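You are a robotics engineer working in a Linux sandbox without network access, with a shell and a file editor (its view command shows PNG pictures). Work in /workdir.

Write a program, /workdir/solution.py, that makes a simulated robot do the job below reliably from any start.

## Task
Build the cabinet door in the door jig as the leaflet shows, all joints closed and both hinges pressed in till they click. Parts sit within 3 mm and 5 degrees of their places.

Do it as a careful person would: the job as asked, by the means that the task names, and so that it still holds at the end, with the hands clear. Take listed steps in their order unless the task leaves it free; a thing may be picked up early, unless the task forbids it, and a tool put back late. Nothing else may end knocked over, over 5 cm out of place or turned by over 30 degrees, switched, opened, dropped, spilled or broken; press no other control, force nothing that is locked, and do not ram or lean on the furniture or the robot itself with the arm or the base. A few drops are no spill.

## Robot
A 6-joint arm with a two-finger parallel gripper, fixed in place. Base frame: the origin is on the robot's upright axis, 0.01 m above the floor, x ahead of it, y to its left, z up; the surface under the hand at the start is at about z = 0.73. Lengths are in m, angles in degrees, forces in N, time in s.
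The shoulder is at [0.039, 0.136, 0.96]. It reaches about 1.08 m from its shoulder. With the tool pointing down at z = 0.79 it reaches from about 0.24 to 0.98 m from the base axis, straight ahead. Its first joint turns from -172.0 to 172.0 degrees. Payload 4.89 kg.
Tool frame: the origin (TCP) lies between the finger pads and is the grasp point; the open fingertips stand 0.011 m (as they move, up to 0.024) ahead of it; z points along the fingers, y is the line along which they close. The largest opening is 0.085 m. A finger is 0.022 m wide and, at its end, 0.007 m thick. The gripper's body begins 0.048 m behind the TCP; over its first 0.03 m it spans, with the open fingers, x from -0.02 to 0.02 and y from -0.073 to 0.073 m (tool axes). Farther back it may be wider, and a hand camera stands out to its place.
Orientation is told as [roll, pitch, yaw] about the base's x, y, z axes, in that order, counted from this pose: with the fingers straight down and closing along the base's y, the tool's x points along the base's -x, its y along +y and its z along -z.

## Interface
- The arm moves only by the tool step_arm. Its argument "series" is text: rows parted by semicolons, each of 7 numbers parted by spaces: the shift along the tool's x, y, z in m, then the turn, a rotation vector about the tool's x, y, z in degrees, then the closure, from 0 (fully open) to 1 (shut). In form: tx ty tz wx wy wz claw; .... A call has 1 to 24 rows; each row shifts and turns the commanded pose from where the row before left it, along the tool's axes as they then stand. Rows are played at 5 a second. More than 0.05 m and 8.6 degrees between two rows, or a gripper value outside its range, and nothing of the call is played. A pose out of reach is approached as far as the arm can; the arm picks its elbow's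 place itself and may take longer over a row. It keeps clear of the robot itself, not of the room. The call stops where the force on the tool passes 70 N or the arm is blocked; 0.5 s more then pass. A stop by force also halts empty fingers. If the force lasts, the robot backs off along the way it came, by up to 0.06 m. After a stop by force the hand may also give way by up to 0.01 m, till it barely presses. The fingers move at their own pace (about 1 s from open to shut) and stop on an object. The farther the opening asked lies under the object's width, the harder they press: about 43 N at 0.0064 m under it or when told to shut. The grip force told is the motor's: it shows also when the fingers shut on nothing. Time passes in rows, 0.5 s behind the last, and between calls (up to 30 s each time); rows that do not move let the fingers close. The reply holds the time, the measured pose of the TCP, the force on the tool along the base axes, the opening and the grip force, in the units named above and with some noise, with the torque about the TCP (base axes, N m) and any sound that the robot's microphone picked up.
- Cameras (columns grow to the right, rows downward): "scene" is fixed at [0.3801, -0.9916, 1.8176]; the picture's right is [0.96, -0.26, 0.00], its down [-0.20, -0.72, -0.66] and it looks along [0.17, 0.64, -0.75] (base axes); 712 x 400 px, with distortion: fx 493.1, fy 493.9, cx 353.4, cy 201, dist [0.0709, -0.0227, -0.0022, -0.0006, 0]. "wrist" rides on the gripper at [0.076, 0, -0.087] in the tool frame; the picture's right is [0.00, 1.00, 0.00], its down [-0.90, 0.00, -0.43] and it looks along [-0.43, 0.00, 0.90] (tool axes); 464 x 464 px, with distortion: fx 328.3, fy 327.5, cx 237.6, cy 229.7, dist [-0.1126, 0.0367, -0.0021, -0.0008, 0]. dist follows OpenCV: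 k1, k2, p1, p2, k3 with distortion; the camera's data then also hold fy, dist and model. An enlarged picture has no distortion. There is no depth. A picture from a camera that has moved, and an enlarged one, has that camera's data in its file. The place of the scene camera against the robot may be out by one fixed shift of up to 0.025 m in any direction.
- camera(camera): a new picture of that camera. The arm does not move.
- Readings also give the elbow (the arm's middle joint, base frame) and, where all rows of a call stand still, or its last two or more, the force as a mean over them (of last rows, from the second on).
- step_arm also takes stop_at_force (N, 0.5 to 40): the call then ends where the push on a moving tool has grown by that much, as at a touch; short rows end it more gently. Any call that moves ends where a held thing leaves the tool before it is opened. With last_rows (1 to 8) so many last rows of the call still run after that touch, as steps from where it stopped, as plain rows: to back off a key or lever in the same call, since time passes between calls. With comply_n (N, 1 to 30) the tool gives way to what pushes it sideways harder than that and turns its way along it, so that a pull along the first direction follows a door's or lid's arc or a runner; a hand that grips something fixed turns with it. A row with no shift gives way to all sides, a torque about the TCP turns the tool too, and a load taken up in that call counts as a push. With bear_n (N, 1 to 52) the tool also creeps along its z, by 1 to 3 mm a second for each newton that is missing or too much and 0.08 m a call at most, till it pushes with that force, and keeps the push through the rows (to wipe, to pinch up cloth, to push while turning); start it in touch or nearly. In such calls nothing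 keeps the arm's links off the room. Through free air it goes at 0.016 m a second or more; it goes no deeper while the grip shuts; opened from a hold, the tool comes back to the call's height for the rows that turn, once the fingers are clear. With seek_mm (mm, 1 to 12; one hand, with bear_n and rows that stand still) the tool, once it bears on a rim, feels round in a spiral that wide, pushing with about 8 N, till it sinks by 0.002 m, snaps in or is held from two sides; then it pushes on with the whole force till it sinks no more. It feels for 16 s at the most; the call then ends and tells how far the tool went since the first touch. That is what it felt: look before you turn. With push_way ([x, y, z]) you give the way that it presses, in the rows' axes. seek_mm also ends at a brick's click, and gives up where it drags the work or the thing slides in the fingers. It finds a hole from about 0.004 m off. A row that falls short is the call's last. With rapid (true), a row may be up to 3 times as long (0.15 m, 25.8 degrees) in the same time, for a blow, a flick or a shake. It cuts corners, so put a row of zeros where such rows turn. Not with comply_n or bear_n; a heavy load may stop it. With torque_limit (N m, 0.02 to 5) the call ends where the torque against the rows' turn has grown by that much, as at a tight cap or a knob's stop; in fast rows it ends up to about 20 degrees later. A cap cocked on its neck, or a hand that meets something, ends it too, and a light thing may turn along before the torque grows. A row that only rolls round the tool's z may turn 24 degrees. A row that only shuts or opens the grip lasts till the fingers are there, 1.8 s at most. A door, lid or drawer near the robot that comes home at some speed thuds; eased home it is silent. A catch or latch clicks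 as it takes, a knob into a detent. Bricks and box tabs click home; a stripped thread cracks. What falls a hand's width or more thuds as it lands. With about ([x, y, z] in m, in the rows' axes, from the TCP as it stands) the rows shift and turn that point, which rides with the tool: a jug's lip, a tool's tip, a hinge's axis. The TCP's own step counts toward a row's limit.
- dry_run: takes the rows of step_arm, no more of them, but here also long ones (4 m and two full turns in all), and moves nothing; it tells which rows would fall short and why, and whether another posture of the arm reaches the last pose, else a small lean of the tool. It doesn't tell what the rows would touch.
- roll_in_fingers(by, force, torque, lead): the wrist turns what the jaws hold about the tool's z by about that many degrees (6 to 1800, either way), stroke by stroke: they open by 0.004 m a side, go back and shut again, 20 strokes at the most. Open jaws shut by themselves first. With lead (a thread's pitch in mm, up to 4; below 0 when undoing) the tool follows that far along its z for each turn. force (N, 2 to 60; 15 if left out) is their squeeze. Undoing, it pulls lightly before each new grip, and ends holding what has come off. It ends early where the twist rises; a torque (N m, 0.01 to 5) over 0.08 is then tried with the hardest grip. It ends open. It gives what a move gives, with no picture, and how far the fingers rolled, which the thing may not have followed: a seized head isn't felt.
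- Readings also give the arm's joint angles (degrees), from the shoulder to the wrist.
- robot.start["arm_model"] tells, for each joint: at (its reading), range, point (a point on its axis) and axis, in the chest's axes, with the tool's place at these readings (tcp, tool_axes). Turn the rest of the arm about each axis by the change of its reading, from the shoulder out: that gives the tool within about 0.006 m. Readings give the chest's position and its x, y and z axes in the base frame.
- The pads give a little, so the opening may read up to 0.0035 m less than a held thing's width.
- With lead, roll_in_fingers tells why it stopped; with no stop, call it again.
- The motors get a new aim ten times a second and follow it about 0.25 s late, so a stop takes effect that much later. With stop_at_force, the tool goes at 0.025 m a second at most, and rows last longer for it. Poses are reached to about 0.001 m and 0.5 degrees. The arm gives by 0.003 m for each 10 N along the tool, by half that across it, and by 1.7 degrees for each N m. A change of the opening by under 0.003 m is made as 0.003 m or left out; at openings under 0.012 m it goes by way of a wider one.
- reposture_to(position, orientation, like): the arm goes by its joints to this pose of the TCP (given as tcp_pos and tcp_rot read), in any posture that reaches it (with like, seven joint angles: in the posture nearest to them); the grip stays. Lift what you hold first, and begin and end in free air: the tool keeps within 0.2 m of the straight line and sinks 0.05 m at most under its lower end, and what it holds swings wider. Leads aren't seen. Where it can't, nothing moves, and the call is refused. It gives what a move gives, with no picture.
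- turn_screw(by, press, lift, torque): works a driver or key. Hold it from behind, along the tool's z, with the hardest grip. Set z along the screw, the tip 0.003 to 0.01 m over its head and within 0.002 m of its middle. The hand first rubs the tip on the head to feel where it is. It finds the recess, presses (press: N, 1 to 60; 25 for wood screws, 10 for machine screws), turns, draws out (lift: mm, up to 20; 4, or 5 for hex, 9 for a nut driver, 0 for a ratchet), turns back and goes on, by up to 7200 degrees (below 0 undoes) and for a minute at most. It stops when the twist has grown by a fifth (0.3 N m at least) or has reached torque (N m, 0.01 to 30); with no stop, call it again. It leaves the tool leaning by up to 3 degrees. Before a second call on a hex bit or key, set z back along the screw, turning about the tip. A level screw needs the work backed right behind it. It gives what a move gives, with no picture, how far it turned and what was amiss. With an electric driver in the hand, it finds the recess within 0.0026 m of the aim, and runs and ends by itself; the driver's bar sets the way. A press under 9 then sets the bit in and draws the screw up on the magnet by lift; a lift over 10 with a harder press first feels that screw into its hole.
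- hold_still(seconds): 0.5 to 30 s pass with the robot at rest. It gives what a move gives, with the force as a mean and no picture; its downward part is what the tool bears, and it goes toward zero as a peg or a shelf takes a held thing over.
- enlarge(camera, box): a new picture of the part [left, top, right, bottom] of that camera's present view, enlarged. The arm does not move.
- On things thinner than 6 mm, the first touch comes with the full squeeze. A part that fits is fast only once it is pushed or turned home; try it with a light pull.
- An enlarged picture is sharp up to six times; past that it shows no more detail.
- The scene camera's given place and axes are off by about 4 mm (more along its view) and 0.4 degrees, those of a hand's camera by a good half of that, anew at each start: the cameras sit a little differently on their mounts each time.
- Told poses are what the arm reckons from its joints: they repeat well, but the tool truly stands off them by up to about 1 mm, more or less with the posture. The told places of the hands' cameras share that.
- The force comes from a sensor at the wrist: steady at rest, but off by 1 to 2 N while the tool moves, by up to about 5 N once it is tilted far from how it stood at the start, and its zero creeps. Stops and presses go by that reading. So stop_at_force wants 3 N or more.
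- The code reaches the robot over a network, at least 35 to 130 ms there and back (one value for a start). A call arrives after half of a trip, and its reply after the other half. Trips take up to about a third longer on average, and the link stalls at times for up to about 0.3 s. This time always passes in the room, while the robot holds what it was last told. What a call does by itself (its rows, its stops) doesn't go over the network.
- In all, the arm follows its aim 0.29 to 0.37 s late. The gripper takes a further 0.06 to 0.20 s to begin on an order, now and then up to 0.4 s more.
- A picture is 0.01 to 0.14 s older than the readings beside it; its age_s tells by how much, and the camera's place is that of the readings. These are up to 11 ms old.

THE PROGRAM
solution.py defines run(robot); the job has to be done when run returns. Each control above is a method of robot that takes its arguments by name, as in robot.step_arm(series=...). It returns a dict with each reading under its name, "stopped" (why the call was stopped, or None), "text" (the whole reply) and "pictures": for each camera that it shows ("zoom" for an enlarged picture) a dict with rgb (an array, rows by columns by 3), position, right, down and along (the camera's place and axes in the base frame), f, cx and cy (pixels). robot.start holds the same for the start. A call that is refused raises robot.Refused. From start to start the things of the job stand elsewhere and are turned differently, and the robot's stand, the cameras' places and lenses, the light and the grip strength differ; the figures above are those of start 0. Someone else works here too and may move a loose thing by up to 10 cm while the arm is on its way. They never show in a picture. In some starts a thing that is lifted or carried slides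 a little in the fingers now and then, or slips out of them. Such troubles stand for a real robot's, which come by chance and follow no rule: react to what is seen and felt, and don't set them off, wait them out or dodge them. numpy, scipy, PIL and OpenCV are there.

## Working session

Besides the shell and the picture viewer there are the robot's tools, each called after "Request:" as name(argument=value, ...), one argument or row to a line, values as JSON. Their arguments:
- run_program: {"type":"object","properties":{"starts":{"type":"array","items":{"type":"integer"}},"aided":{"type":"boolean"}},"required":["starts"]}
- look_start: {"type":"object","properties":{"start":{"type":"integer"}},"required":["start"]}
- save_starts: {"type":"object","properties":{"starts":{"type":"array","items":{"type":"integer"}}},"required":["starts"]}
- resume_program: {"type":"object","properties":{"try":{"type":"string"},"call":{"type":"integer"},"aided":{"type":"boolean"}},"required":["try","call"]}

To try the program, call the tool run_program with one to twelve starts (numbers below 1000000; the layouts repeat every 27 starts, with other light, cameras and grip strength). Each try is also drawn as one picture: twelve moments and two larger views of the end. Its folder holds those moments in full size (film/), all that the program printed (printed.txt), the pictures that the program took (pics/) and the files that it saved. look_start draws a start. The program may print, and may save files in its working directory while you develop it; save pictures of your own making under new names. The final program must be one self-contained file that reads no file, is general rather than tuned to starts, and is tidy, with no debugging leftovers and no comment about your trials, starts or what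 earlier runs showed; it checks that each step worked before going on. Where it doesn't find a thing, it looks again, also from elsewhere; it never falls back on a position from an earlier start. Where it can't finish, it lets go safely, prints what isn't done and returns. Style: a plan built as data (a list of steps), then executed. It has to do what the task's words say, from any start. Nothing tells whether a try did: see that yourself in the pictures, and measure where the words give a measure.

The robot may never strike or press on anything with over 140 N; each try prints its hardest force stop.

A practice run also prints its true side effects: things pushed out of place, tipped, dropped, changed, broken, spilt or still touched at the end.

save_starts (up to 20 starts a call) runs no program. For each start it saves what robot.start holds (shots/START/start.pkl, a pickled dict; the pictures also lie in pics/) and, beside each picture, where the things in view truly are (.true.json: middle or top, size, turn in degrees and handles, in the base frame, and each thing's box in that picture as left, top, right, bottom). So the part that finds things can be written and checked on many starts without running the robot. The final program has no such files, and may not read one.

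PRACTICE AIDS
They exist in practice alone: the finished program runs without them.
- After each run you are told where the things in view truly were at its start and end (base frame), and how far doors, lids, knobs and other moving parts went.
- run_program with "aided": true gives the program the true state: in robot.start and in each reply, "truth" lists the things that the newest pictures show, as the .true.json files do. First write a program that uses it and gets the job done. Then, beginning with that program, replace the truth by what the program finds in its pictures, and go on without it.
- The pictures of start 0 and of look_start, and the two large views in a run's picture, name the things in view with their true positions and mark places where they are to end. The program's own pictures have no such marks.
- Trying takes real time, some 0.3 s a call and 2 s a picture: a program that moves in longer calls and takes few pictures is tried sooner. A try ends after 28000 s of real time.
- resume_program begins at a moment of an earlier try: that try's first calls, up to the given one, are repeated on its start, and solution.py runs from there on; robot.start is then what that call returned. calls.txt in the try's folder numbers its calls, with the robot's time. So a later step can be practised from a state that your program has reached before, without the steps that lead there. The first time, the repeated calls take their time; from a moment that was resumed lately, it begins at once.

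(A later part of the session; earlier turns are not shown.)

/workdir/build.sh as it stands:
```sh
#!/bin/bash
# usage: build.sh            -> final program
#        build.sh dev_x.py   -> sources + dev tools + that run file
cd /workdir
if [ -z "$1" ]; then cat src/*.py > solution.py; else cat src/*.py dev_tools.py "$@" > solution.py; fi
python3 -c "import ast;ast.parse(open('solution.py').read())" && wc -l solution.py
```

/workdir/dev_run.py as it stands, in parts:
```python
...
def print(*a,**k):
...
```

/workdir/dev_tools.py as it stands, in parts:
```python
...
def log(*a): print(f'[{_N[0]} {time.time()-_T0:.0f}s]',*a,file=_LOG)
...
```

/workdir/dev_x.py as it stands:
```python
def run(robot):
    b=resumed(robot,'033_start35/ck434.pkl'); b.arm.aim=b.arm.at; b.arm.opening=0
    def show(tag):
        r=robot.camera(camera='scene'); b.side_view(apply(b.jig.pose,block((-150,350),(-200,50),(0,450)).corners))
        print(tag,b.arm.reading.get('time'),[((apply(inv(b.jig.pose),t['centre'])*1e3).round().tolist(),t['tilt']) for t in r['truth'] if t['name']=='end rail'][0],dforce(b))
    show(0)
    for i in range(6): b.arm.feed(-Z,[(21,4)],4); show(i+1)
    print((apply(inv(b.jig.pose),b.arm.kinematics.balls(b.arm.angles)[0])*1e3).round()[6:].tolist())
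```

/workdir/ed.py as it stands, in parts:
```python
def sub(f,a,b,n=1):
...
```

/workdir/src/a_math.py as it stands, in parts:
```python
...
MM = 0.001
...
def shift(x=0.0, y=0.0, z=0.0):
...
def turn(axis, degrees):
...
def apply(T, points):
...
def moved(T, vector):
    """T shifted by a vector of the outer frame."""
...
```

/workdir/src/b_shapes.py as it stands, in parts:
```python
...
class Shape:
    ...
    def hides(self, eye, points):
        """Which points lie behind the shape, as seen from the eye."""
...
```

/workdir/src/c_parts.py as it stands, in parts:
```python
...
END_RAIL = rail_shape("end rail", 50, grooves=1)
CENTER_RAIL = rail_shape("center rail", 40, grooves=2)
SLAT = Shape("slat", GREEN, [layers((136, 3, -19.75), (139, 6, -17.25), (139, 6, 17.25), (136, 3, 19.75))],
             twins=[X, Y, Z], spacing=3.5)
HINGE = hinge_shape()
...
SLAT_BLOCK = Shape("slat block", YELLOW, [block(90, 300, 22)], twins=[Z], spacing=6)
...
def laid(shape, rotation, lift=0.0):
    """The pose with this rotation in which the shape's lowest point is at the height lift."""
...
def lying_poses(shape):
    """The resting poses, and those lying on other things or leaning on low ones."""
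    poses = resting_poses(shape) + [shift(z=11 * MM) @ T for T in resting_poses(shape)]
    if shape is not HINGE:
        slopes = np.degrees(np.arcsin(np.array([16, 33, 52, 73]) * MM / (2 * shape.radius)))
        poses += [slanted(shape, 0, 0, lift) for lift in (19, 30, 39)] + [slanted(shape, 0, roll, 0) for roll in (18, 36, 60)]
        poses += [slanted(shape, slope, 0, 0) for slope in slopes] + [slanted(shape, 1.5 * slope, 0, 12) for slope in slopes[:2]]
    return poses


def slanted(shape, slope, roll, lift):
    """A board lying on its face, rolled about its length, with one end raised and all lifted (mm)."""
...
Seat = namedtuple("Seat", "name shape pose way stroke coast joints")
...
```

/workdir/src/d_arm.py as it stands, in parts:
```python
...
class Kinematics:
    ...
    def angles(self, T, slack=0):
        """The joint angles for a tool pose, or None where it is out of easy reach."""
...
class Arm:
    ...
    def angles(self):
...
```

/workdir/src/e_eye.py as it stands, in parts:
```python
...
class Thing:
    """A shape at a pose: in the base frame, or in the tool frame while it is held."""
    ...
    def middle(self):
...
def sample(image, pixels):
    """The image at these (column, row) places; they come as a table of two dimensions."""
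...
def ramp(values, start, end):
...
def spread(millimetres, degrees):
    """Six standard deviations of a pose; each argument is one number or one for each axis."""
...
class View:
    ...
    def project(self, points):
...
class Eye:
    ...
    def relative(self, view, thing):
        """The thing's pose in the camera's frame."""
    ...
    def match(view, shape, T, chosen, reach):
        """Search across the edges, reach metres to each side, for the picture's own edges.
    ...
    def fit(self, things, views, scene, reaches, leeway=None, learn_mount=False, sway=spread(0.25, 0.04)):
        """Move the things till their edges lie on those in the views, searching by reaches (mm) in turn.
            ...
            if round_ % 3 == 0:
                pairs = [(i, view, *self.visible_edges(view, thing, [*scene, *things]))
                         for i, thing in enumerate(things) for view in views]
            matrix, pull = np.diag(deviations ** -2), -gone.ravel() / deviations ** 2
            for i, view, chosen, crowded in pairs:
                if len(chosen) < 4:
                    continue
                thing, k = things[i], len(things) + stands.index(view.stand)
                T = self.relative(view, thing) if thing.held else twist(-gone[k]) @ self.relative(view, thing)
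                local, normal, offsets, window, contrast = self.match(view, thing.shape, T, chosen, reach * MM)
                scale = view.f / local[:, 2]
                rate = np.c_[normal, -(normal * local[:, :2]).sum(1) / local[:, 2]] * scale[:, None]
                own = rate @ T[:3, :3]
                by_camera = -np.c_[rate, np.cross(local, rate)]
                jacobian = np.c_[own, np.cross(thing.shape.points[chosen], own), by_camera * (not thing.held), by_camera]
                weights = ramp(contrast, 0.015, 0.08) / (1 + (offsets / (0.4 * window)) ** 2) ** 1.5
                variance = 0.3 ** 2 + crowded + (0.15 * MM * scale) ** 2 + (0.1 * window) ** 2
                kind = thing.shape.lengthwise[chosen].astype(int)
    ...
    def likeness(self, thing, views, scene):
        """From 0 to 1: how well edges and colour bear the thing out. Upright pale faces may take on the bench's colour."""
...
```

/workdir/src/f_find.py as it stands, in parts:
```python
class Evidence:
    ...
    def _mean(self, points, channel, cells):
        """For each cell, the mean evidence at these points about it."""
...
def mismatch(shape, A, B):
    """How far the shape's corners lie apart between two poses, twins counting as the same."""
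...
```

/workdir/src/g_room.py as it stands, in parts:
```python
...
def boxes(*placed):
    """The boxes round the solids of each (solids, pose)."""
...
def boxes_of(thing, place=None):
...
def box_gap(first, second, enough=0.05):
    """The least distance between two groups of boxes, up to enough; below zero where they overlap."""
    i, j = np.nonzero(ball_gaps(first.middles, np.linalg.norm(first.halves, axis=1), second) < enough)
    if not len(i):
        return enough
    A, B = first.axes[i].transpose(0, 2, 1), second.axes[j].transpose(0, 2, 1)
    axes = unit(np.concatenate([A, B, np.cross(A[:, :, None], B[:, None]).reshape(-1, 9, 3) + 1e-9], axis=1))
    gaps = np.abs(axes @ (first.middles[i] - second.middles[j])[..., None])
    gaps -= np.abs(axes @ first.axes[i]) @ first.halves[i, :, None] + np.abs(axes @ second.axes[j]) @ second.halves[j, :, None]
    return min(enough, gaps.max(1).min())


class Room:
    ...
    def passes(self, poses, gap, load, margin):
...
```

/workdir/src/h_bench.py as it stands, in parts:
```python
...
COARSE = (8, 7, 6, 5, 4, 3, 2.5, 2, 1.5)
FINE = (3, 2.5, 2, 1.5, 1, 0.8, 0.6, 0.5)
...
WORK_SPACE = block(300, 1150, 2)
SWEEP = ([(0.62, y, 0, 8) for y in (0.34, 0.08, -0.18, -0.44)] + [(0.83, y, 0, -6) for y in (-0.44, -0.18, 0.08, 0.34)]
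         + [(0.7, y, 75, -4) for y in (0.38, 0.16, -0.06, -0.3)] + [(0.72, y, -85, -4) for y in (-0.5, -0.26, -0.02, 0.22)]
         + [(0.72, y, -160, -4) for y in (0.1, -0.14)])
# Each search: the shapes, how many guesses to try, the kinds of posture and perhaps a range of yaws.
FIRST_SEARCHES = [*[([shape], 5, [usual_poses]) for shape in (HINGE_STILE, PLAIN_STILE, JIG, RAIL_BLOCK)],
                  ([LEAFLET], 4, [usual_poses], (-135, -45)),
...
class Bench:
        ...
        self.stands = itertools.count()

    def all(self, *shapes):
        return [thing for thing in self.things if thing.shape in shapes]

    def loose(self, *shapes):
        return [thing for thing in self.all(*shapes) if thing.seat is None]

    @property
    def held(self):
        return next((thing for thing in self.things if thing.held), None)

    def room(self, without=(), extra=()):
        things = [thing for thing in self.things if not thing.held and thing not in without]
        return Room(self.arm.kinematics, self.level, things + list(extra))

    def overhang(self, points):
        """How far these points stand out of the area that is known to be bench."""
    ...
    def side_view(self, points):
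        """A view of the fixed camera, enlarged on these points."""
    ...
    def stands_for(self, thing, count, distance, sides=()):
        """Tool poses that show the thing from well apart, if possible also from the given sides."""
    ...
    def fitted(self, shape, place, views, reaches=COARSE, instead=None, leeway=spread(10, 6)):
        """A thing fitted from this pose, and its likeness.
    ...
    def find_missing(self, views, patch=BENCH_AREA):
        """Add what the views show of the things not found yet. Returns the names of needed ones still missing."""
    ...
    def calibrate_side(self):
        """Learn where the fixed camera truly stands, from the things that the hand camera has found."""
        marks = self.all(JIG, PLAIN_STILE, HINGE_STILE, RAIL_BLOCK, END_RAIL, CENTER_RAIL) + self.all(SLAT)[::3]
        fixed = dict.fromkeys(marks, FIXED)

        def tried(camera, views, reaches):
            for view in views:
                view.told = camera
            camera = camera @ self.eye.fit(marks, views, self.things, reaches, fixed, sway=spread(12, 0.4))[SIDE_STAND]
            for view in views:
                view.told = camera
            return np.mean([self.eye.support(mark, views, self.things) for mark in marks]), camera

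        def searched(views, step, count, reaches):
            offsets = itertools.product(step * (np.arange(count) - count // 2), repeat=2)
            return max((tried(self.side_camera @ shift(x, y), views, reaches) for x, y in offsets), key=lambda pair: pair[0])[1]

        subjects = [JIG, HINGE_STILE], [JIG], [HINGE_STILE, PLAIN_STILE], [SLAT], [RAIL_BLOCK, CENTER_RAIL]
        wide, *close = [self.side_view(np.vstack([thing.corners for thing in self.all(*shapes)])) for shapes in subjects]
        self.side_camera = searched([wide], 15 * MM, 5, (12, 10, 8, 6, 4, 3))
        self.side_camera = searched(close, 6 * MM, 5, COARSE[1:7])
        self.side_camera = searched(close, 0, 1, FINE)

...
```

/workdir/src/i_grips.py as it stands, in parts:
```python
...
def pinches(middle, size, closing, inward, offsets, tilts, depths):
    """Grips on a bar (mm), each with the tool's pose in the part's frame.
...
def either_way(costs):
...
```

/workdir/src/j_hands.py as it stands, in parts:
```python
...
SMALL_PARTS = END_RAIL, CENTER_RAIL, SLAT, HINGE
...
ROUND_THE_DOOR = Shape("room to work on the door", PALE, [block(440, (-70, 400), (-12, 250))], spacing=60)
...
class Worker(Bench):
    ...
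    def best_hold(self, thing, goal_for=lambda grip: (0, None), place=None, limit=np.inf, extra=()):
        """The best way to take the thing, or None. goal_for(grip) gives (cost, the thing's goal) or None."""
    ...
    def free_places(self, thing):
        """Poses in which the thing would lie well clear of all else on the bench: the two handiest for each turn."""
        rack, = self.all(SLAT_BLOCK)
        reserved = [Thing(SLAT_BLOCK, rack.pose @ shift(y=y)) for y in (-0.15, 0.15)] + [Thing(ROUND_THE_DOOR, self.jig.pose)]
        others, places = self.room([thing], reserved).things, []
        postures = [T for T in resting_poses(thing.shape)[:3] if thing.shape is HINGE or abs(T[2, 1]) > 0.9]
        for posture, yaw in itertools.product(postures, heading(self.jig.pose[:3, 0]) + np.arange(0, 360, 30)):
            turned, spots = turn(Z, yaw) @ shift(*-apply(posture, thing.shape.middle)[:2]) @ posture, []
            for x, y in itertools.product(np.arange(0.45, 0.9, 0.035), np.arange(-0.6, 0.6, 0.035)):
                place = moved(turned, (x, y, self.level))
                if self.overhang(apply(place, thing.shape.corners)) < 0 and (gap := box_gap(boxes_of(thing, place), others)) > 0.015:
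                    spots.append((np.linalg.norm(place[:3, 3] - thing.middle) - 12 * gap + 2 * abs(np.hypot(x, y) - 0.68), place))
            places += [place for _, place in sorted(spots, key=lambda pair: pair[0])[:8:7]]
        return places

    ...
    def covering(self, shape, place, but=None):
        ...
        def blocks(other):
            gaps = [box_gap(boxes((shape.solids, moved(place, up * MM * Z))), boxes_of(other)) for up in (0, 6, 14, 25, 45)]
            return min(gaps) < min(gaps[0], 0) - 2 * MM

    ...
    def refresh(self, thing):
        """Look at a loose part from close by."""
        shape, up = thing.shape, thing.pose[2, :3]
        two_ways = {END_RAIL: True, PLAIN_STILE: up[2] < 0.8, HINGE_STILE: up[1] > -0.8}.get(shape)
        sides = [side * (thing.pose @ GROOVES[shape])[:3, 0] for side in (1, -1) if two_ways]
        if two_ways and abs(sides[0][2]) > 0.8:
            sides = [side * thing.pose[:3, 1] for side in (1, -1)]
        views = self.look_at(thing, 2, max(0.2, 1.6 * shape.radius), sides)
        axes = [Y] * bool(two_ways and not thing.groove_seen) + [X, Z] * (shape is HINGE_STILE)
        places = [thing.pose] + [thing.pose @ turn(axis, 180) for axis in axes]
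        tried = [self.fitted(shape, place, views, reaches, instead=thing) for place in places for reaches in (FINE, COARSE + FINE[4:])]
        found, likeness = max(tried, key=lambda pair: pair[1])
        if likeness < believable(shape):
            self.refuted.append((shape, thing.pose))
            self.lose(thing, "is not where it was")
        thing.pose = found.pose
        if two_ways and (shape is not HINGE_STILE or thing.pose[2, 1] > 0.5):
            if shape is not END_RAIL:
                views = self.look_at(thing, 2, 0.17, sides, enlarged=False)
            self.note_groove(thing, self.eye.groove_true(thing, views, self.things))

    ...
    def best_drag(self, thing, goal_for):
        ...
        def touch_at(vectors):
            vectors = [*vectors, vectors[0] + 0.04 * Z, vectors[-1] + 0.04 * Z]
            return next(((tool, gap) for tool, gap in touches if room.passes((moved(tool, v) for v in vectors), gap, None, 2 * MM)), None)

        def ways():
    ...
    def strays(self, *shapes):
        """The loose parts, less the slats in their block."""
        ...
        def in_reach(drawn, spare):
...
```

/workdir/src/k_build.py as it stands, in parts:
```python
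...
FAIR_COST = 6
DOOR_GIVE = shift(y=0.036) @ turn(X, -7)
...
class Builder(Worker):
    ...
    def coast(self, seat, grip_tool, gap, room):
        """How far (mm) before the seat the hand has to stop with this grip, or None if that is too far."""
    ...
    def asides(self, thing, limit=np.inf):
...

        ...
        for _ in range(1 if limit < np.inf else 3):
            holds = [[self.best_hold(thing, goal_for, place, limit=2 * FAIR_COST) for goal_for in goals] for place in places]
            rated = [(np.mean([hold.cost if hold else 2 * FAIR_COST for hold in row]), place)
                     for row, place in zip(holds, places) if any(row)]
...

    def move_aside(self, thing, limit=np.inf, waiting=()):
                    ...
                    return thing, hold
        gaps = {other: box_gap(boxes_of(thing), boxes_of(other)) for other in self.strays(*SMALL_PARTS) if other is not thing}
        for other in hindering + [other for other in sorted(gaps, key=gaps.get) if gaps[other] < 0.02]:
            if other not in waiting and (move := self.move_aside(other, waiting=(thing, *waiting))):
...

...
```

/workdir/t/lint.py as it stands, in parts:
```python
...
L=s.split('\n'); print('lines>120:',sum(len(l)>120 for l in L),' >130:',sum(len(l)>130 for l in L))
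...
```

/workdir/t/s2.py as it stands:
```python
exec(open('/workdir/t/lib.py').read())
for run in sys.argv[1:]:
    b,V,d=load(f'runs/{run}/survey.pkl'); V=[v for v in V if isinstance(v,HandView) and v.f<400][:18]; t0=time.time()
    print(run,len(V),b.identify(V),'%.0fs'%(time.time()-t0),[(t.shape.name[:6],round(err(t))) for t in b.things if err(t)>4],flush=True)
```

```bash
cd /workdir && cat src/i_grips.py; sed -n 82,86p src/f_find.py; sed -n 17,18p src/f_find.py
```

```text
# ---------------------------------------------------------------- grips

Grip = namedtuple("Grip", "tool width inward cost")


def pinches(middle, size, closing, inward, offsets, tilts, depths):
    """Grips on a bar (mm), each with the tool's pose in the part's frame.

    The fingers close along one of the bar's axes and come in along another, tilted about the first.
    Offsets along the third axis, tilts and depths come as {value: cost}.
    """
    width, lengthwise = np.abs(closing) @ size * MM, np.abs(np.cross(closing, inward))
    grips = []
    for offset, tilt, depth, side in itertools.product(offsets, tilts, depths, (1, -1)):
        sine, cosine = np.sin(np.radians(tilt)), np.cos(np.radians(tilt))
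        along = cosine * inward + sine * lengthwise
        tip = middle + offset * lengthwise + (depth - 11 * abs(sine) - np.abs(inward) @ size / 2) * inward
        axes = np.c_[np.cross(side * closing, along), side * closing, along]
        tool = pose(axes, tip * MM - finger_reach(width) * along)
        grips.append(Grip(tool, width, inward, offsets[offset] + tilts[tilt] + depths[depth]))
    return grips


def remembered(goal_for):
    """The same function of a grip, but working each answer out only once."""
    known = {}
    return lambda grip: known[id(grip)] if id(grip) in known else known.setdefault(id(grip), goal_for(grip))


def either_way(costs):
    return {sign * value: cost for value, cost in costs.items() for sign in (1, -1)}


@functools.lru_cache(maxsize=None)
def grips_for(shape):
    """All grips on the shape, the best first."""
    origin, grips = np.zeros(3), []
    for way in (1, -1):
        if shape in (PLAIN_STILE, HINGE_STILE):
            size, tilts = (390, 19, 50), either_way({0: 0, 20: 1})
            grips += pinches(origin, size, Y, way * Z, either_way({30: 0, 0: 1, 50: 2}), tilts, {22: 0, 14: 1})
            grips += pinches(origin, size, Z, way * Y, either_way({0: 0, 30: 0.2, 50: 2}), tilts, {12: 0})
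        elif shape in (END_RAIL, CENTER_RAIL):
            size = (np.ptp(shape.corners[:, 0]) / MM, 19, 144)
            offsets, tilts = either_way({0: 0, 20: 0.2, 40: 0.8, 58: 2}), either_way({45: 0, 30: 0.1, 15: 0.2, 0: 0.2, 60: 1})
            grips += pinches(origin, size, X, way * Y, offsets, tilts, {16.5: 0, 12: 2, 7: 5, 5: 7})
            grips += pinches(origin, size, Y, way * X, offsets, tilts, {28: 0, 16: 1.5})
        elif shape is SLAT:
            size = (139, 6, 39.5)
            grips += pinches(origin, size, Y, way * Z, either_way({0: 0, 20: 2}), either_way({0: 0, 25: 3}), {16: 0, 11: 1})
            grips += pinches(origin, size, Z, way * Y, either_way({0: 0, 20: 0.5, 38: 2}), either_way({0: 0, 12: 1, 25: 2}), {11: 0, 4.5: 1})
        else:
            arm, size = np.array([0, -37, 8.5]), (17.5, 51, 13.9)
            tilts = {45: 0, 30: 0.5, 60: 0.5, 15: 1, 0: 1.5, -15: 2, -30: 2.5, -45: 3}
            grips += pinches(arm, size, X, way * Z, {10: 0, 0: 0.5, -10: 1.5}, tilts, {16: 0, 12: 1})
    if shape is HINGE:
        grips += pinches(arm, size, X, Y, {0: 0}, either_way({0: 1, 20: 0.5, 40: 0}), {32: 0})
    return sorted(grips, key=lambda grip: grip.cost)


                likely = cells[self._mean(turned_skin[::3], colour, cells) > 0.2]
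                likely = likely[np.argsort(-self._mean(turned_edges[::4], direction[::4], likely))[:300]]
                scores = np.sqrt(self._mean(turned_edges[:32], direction[:32], likely) * self._mean(turned_skin, colour, likely)
                                 * self._mean(turned_edges[32:], direction[32:], likely))
                for i in np.argsort(-scores)[:6]:
            tones, colours, clear = (cv2.warpPerspective(image, mapping, tuple(self.size), flags=cv2.INTER_LINEAR | cv2.WARP_INVERSE_MAP)
                                     for image in (view.tones, view.colours, view.clear.astype(np.float32)))
```

```bash
cd /workdir && cat > /tmp/e.py <<'E'
import glob,re
R={
('b',114):'''sides = triangles[:, 1:] - triangles[:, :1]
areas = np.linalg.norm(np.cross(sides[:, 0], sides[:, 1]), axis=1) / 2''',
('c',107):'''poses += [slanted(shape, 0, 0, lift) for lift in (19, 30, 39)]
poses += [slanted(shape, 0, roll, 0) for roll in (18, 36, 60)]''',
('c',108):'''poses += [slanted(shape, slope, 0, 0) for slope in slopes]
poses += [slanted(shape, 1.5 * slope, 0, 12) for slope in slopes[:2]]''',
('c',132,133):'''changes = [(X, 0, 20), (X, 0, 31), (X, 0, 39), *itertools.product((X, Y), (20, -20), [0])]
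return [laid(shape, turn(axis, tilt) @ T, lift * MM)
        for T in resting_poses(shape) for axis, tilt, lift in changes]''',
('c',151):'''for name, shape, x in (("center", CENTER_RAIL, 0), ("left", END_RAIL, -170), ("right", END_RAIL, 170)):''',
('c',152):'''place = shift(x * MM, 0, 0.122) @ turn(Z, 180 * (x > 0))
yield Seat(f"{name} rail", shape, place, -Z, 22, 0, {"plain stile": (x, 0, 50)})''',
('c',156):'''place = shift(side * 0.0825, 0, (foot + 19.75) * MM)
yield Seat(f"{bay} slat {i + 1}", SLAT, place, -Z, 216 - foot, 182 - foot, joints)''',
('d',57):'''lean, roll = np.arctan2(M[0, 2], M[2, 2]), np.arctan2(M[1, 0], M[1, 1])
swing = -np.arcsin(np.clip(M[1, 2], -1, 1))''',
('e',206):'''by_thing = np.c_[own, np.cross(thing.shape.points[chosen], own)]
jacobian = np.c_[by_thing, by_camera * (not thing.held), by_camera]''',
('e',228):'''T = self.relative(view, thing)
*_, offsets, window, contrast = self.match(view, thing.shape, T, chosen, 0.9 * MM)''',
('e',251):'''light = sample(view.tones, view.project(apply(T, grid[seen])))[..., 0]
profile = np.median(np.log(light + 0.05), axis=0)''',
('e',273):'''"""From 0 to 1: how well edges and colour bear the thing out. The bench may tinge upright pale faces."""''',
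('f',17,18):'''flags = cv2.INTER_LINEAR | cv2.WARP_INVERSE_MAP
tones, colours, clear = (cv2.warpPerspective(image, mapping, tuple(self.size), flags=flags)
                         for image in (view.tones, view.colours, view.clear.astype(np.float32)))''',
('f',49):'''in_layers = apply(posture, points)[:, 2] < top * self.LAYER
return np.flatnonzero(wanted & in_layers & ~shape.hides(eye, points))''',
('f',84,85):'''scores = np.sqrt(self._mean(turned_edges[:32], direction[:32], likely)
                 * self._mean(turned_edges[32:], direction[32:], likely)
                 * self._mean(turned_skin, colour, likely))''',
('f',91):'''middle = apply(T, shape.middle)
rivals = [other for other in kept if np.linalg.norm(apply(other, shape.middle) - middle) < 0.03]''',
('g',42):'''gaps -= np.abs(axes @ first.axes[i]) @ first.halves[i, :, None]
gaps -= np.abs(axes @ second.axes[j]) @ second.halves[j, :, None]''',
('g',110):'''detour = dice.normal([0, -20, 10, 0, 0, 0], [20, 12, 15, 25, 10, 40])
yield [self.kinematics.tool(np.mean(ends, 0) + detour)]''',
('h',12,14):'''SWEEP = ([(0.62, y, 0, 8) for y in (0.34, 0.08, -0.18, -0.44)]
         + [(0.83, y, 0, -6) for y in (-0.44, -0.18, 0.08, 0.34)]
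         + [(0.7, y, 75, -4) for y in (0.38, 0.16, -0.06, -0.3)]
         + [(0.72, y, -85, -4) for y in (-0.5, -0.26, -0.02, 0.22)]
         + [(0.72, y, -160, -4) for y in (0.1, -0.14)])''',
('h',75):'''"""Grows with the chance that the held part, falling on this way, would end off the bench or behind the jig."""''',
('h',80):'''over_jig = ramp(behind / bounce, -1, 1) * ramp(np.abs(along), 0.4, 0.2)
return np.sum(bounce + np.exp(edge / bounce) + 0.4 * over_jig)''',
('h',110):'''stretch = 1 + lens["dist"][0] * square + lens["dist"][1] * square ** 2
pixels = lens["f"] * flat * stretch + (lens["cx"], lens["cy"])''',
('h',166):'''drawback = 2 * hidden.mean() + 2 * (reach - distance)
options.append((tool, ray, drawback, self.arm.kinematics.angles(tool)))''',
('h',222):'''credit = min(1, len(views) / wanted) * 0.75 ** afloat * 0.8 ** blank
return thing, self.eye.likeness(thing, views, scene) * credit''',
('h',300):'''near = spot.middle[:2] - 0.2, spot.middle[:2] + 0.2
missing = self.find_missing(views) and self.find_missing(views, near)''',
('h',346):'''results = [tried(self.side_camera @ shift(x, y), views, reaches) for x, y in offsets]
return max(results, key=lambda pair: pair[0])[1]''',
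('h',349):'''wide, *close = [self.side_view(np.vstack([thing.corners for thing in self.all(*shapes)]))
                for shapes in subjects]''',
('h',373):'''stands = self.stands_for(self.jig, 3, 0.34, (along, -along))
for tool in sorted(stands, key=lambda T: -self.arm.kinematics.angles(T)[5]):''',
('i',45):'''offsets = either_way({0: 0, 20: 0.2, 40: 0.8, 58: 2})
tilts = either_way({45: 0, 30: 0.1, 15: 0.2, 0: 0.2, 60: 1})''',
('i',50):'''offsets, tilts = either_way({0: 0, 20: 2}), either_way({0: 0, 25: 3})
grips += pinches(origin, size, Y, way * Z, offsets, tilts, {16: 0, 11: 1})''',
('i',51):'''offsets, tilts = either_way({0: 0, 20: 0.5, 38: 2}), either_way({0: 0, 12: 1, 25: 2})
grips += pinches(origin, size, Z, way * Y, offsets, tilts, {11: 0, 4.5: 1})''',
('j',64):'''reserved = [Thing(SLAT_BLOCK, rack.pose @ shift(y=y)) for y in (-0.15, 0.15)]
reserved.append(Thing(ROUND_THE_DOOR, self.jig.pose))''',
('j',71):'''on_bench = self.overhang(apply(place, thing.shape.corners)) < 0
if on_bench and (gap := box_gap(boxes_of(thing, place), others)) > 0.015:''',
('j',72):'''cost = np.linalg.norm(place[:3, 3] - thing.middle) - 12 * gap + 2 * abs(np.hypot(x, y) - 0.68)
spots.append((cost, place))''',
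('j',92):'''gaps = [box_gap(boxes((shape.solids, moved(place, up * MM * Z))), boxes_of(other))
        for up in (0, 6, 14, 25, 45)]''',
('j',95):'''blocking = [other for other in self.loose(*SMALL_PARTS) if other is not but and blocks(other)]
return sorted(blocking, key=lambda other: -other.middle[2])''',
('j',109):'''tried = [self.fitted(shape, place, views, reaches, instead=thing)
         for place in places for reaches in (FINE, COARSE + FINE[4:])]''',
('j',245):'''shares, pitches = (0, 0.2, -0.2, 0.35, -0.35), (0, 10, -10, 22, -22, 35, -35)
for share, gap, pitch, yaw in itertools.product(shares, (0.045, 0), pitches, (90, -90, 0, 180)):''',
('j',263,264):'''clear = box_gap(boxes_of(thing, moved(thing.pose, vector)), room.things) > gap
return clear and self.overhang(thing.middle[None] + vector) < farthest''',
('j',268):'''return next(((tool, gap) for tool, gap in touches
             if room.passes((moved(tool, v) for v in vectors), gap, None, 2 * MM)), None)''',
('j',324):'''needed = next((drawn for drawn in np.arange(0, 0.13, 0.01) if in_reach(drawn, 14 if drawn else 12)), 0.13)
length = needed - self.rack_drawn''',
('k',39,40):'''if not room.passes(hovers, grip.width, None, 2 * MM):
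    return None
if seat.shape is HINGE and self.arm.kinematics.angles(place @ DOOR_GIVE @ grip.tool, 2) is None:
    return None
if (left := self.coast(seat, grip.tool, grip.width, room)) is None:''',
('k',63):'''holds = [[self.best_hold(thing, goal_for, place, limit=2 * FAIR_COST) for goal_for in goals]
         for place in places]''',
('k',76):'''gaps = {other: box_gap(boxes_of(thing), boxes_of(other))
        for other in self.strays(*SMALL_PARTS) if other is not thing}''',
('k',86):'''"""Whether the part lies where the door will stand, or taking it past the door will cost over the limit."""''',
('k',336):'''close = [trial for trial in trials if mismatch(thing.shape, trial.pose, home) < 3.5 * MM]
at_home = max(map(merits.get, close), default=0)''',
('k',360,361):'''grips = pinches(np.zeros(3), size, closing, -Z, {0: 0}, either_way({0: 0, 20: 0}), {14: 0})
ways = [(grip, [part.pose @ grip.tool @ shift(z=-back) for back in (0, 0.05)]) for grip in grips]
grip = next((grip for grip, way in ways if room.passes(way, grip.width + 0.03, None, MM)), None)''',
('k',382):'''self.eye.fit([seen], views, self.others(stile), COARSE[3:] + FINE, {seen: spread(3, 1)})''',
}
for key in sorted(R,key=lambda k:(k[0],-k[1])):
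    f,=glob.glob(f'src/{key[0]}_*.py'); L=open(f).read().split('\n'); a,b=key[1]-1,key[-1]
    if len(key)>2: print('\n'.join(L[a:b]))
    ind=re.match(' *',L[a])[0]; L[a:b]=[ind+l for l in R[key].split('\n')]; open(f,'w').write('\n'.join(L))
for f in glob.glob('src/[hjk]_*.py'):
    s=open(f).read(); s=re.sub(r'\[other for other in self.things if other is not (\w+)\]',r'self.others(\1)',s); open(f,'w').write(s)
from ed import *
sub('h','''    @property
    def held''','''    def others(self, thing):
        return [other for other in self.things if other is not thing]

    @property
    def held''')
sub('h','SWEEP = (','# Where the hand camera looks to cover the bench: x, y, and the tool\'s yaw and pitch.\nSWEEP = (')
E
PYTHONPATH=. python3 /tmp/e.py | cut -c1-110; ./build.sh; python3 t/lint.py; awk 'length>120 {print FILENAME":"FNR": "$0}' src/*.py
```

```text
        return [laid(shape, turn(axis, tilt) @ T, lift * MM) for T in resting_poses(shape)
                for axis, tilt, lift in [(X, 0, 20), (X, 0, 31), (X, 0, 39), *itertools.product((X, Y), (20, -
                scores = np.sqrt(self._mean(turned_edges[:32], direction[:32], likely) * self._mean(turned_ski
                                 * self._mean(turned_edges[32:], direction[32:], likely))
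            tones, colours, clear = (cv2.warpPerspective(image, mapping, tuple(self.size), flags=cv2.INTER_LIN
                                     for image in (view.tones, view.colours, view.clear.astype(np.float32)))
SWEEP = ([(0.62, y, 0, 8) for y in (0.34, 0.08, -0.18, -0.44)] + [(0.83, y, 0, -6) for y in (-0.44, -0.18, 0.0
         + [(0.7, y, 75, -4) for y in (0.38, 0.16, -0.06, -0.3)] + [(0.72, y, -85, -4) for y in (-0.5, -0.26, 
         + [(0.72, y, -160, -4) for y in (0.1, -0.14)])
            place = moved(thing.pose, vector)
            return box_gap(boxes_of(thing, place), room.things) > gap and self.overhang(thing.middle[None] + v
        grip = next((grip for grip in pinches(np.zeros(3), size, closing, -Z, {0: 0}, either_way({0: 0, 20: 0}
                     if room.passes([part.pose @ grip.tool @ shift(z=-back) for back in (0, 0.05)], grip.width
            left = self.coast(seat, grip.tool, grip.width, room) if room.passes(hovers, grip.width, None, 2 * 
            if left is None or seat.shape is HINGE and self.arm.kinematics.angles(place @ DOOR_GIVE @ grip.too
2394 solution.py
lines>120: 0  >130: 0
unused []
attrs set()
```

```bash
cd /workdir && (python3 t/s1.py 7 | head -1 | cut -c1-200 & python3 t/s2.py 041_start63; wait); for s in 81 82 83 84 85 86 87 88 89 90 91 92; do f=runs/042_start$s/log.txt; echo "$s lowerF $(grep -c 'lower False' $f) pressF $(grep -c 'press False' $f) joinedF $(grep -c 'joined.*False' $f) hard $(grep -c 'hardest' $f) thud $(grep -c thud $f) minhome $(grep -o 'True home [0-9.]*' $f | sort -k3 -n | head -1) grooves $(grep 'groove' $f | awk '{print $NF}' | tr '\n' ' ') wall $(tail -1 $f | cut -d']' -f1)"; done
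```

```text
041_start63 18 [] 42s [('leafle', 8)]
7 62s ch 0 aside er 9 aside ps 0 cr 0 er 5 er 3 ss 0 ss 1 rack 11 ss 0 ss 0 ss 0 ss 0 rack 0 ss 1 ss 0 ss 0 ss 0 hs 0 ch 1 ch 2 
81 lowerF 0 pressF 0 joinedF 0 hard 0 thud 0 minhome True home 0.53 grooves 1.34 1.89 0.89 0.90 0.50 0.90 0.90  wall [710 1810s
82 lowerF 0 pressF 0 joinedF 0 hard 0 thud 0 minhome True home 0.71 grooves 1.90 1.89 0.87 0.88 1.89 0.57 0.63  wall [764 1752s
83 lowerF 0 pressF 0 joinedF 0 hard 0 thud 0 minhome True home 0.72 grooves 1.77 0.83 0.84 -0.77 0.36 0.89 0.90 0.89  wall [760 1760s
84 lowerF 0 pressF 0 joinedF 0 hard 0 thud 0 minhome True home 0.71 grooves 1.90 1.90 0.86 0.87 1.38 0.88 0.89  wall [782 1741s
85 lowerF 0 pressF 0 joinedF 0 hard 0 thud 3 minhome True home 0.59 grooves 1.90 -0.78 1.90 0.91 0.91 1.42 0.90 0.91  wall [862 1971s
86 lowerF 0 pressF 0 joinedF 0 hard 0 thud 0 minhome True home 0.62 grooves 1.90 0.97 1.00 1.00 0.52 0.92 0.93  wall [838 1905s
87 lowerF 0 pressF 0 joinedF 0 hard 0 thud 0 minhome True home 0.59 grooves 1.90 1.69 0.87 0.88 1.90 0.79 0.81  wall [734 1631s
88 lowerF 0 pressF 0 joinedF 0 hard 0 thud 0 minhome True home 0.58 grooves -0.75 0.95 0.91 0.91 1.91 0.95 0.91 0.91  wall [793 1799s
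89 lowerF 0 pressF 0 joinedF 0 hard 0 thud 0 minhome True home 0.72 grooves 0.87 0.87 0.88 1.90 0.88 0.89  wall [704 1556s
90 lowerF 0 pressF 0 joinedF 0 hard 0 thud 0 minhome True home 0.69 grooves 0.98 1.00 1.00 1.83 0.89 0.90  wall [738 1663s
91 lowerF 0 pressF 0 joinedF 0 hard 0 thud 0 minhome True home 0.61 grooves 1.86 1.86 0.91 0.92 1.65 0.92 0.92 0.92 0.92 0.92  wall [743 1728s
92 lowerF 1 pressF 0 joinedF 0 hard 0 thud 3 minhome True home 0.52 grooves 1.64 0.95 1.91 0.91 0.91 0.70 0.90 0.90  wall [908 2090s
```

```bash
cd /workdir && grep -h 'joined' runs/042_*/log.txt | sed 's/.*joined //' | awk '{n=$1" "$2; if ($2=="slat") n=$2" "$3; v=$(NF-2); if(!(n in m)||v<m[n])m[n]=v; s[n]+=v; c[n]++} END{for(k in m) printf "%s min %.2f mean %.2f; ",k,m[k],s[k]/c[k]}'; ./build.sh dev_run.py; mkdir -p bak/043 && cp src/* bak/043
```

```text
right hinge min 0.52 mean 0.64; right rail min 0.68 mean 0.85; left hinge min 0.58 mean 0.69; slat 1 min 0.89 mean 0.98; slat 2 min 0.90 mean 0.98; slat 3 min 0.88 mean 0.98; hinge stile min 0.91 mean 0.94; slat 4 min 0.79 mean 0.97; left rail min 0.76 mean 0.84; plain stile min 0.86 mean 0.91; center rail min 0.72 mean 0.82; 2543 solution.py
```

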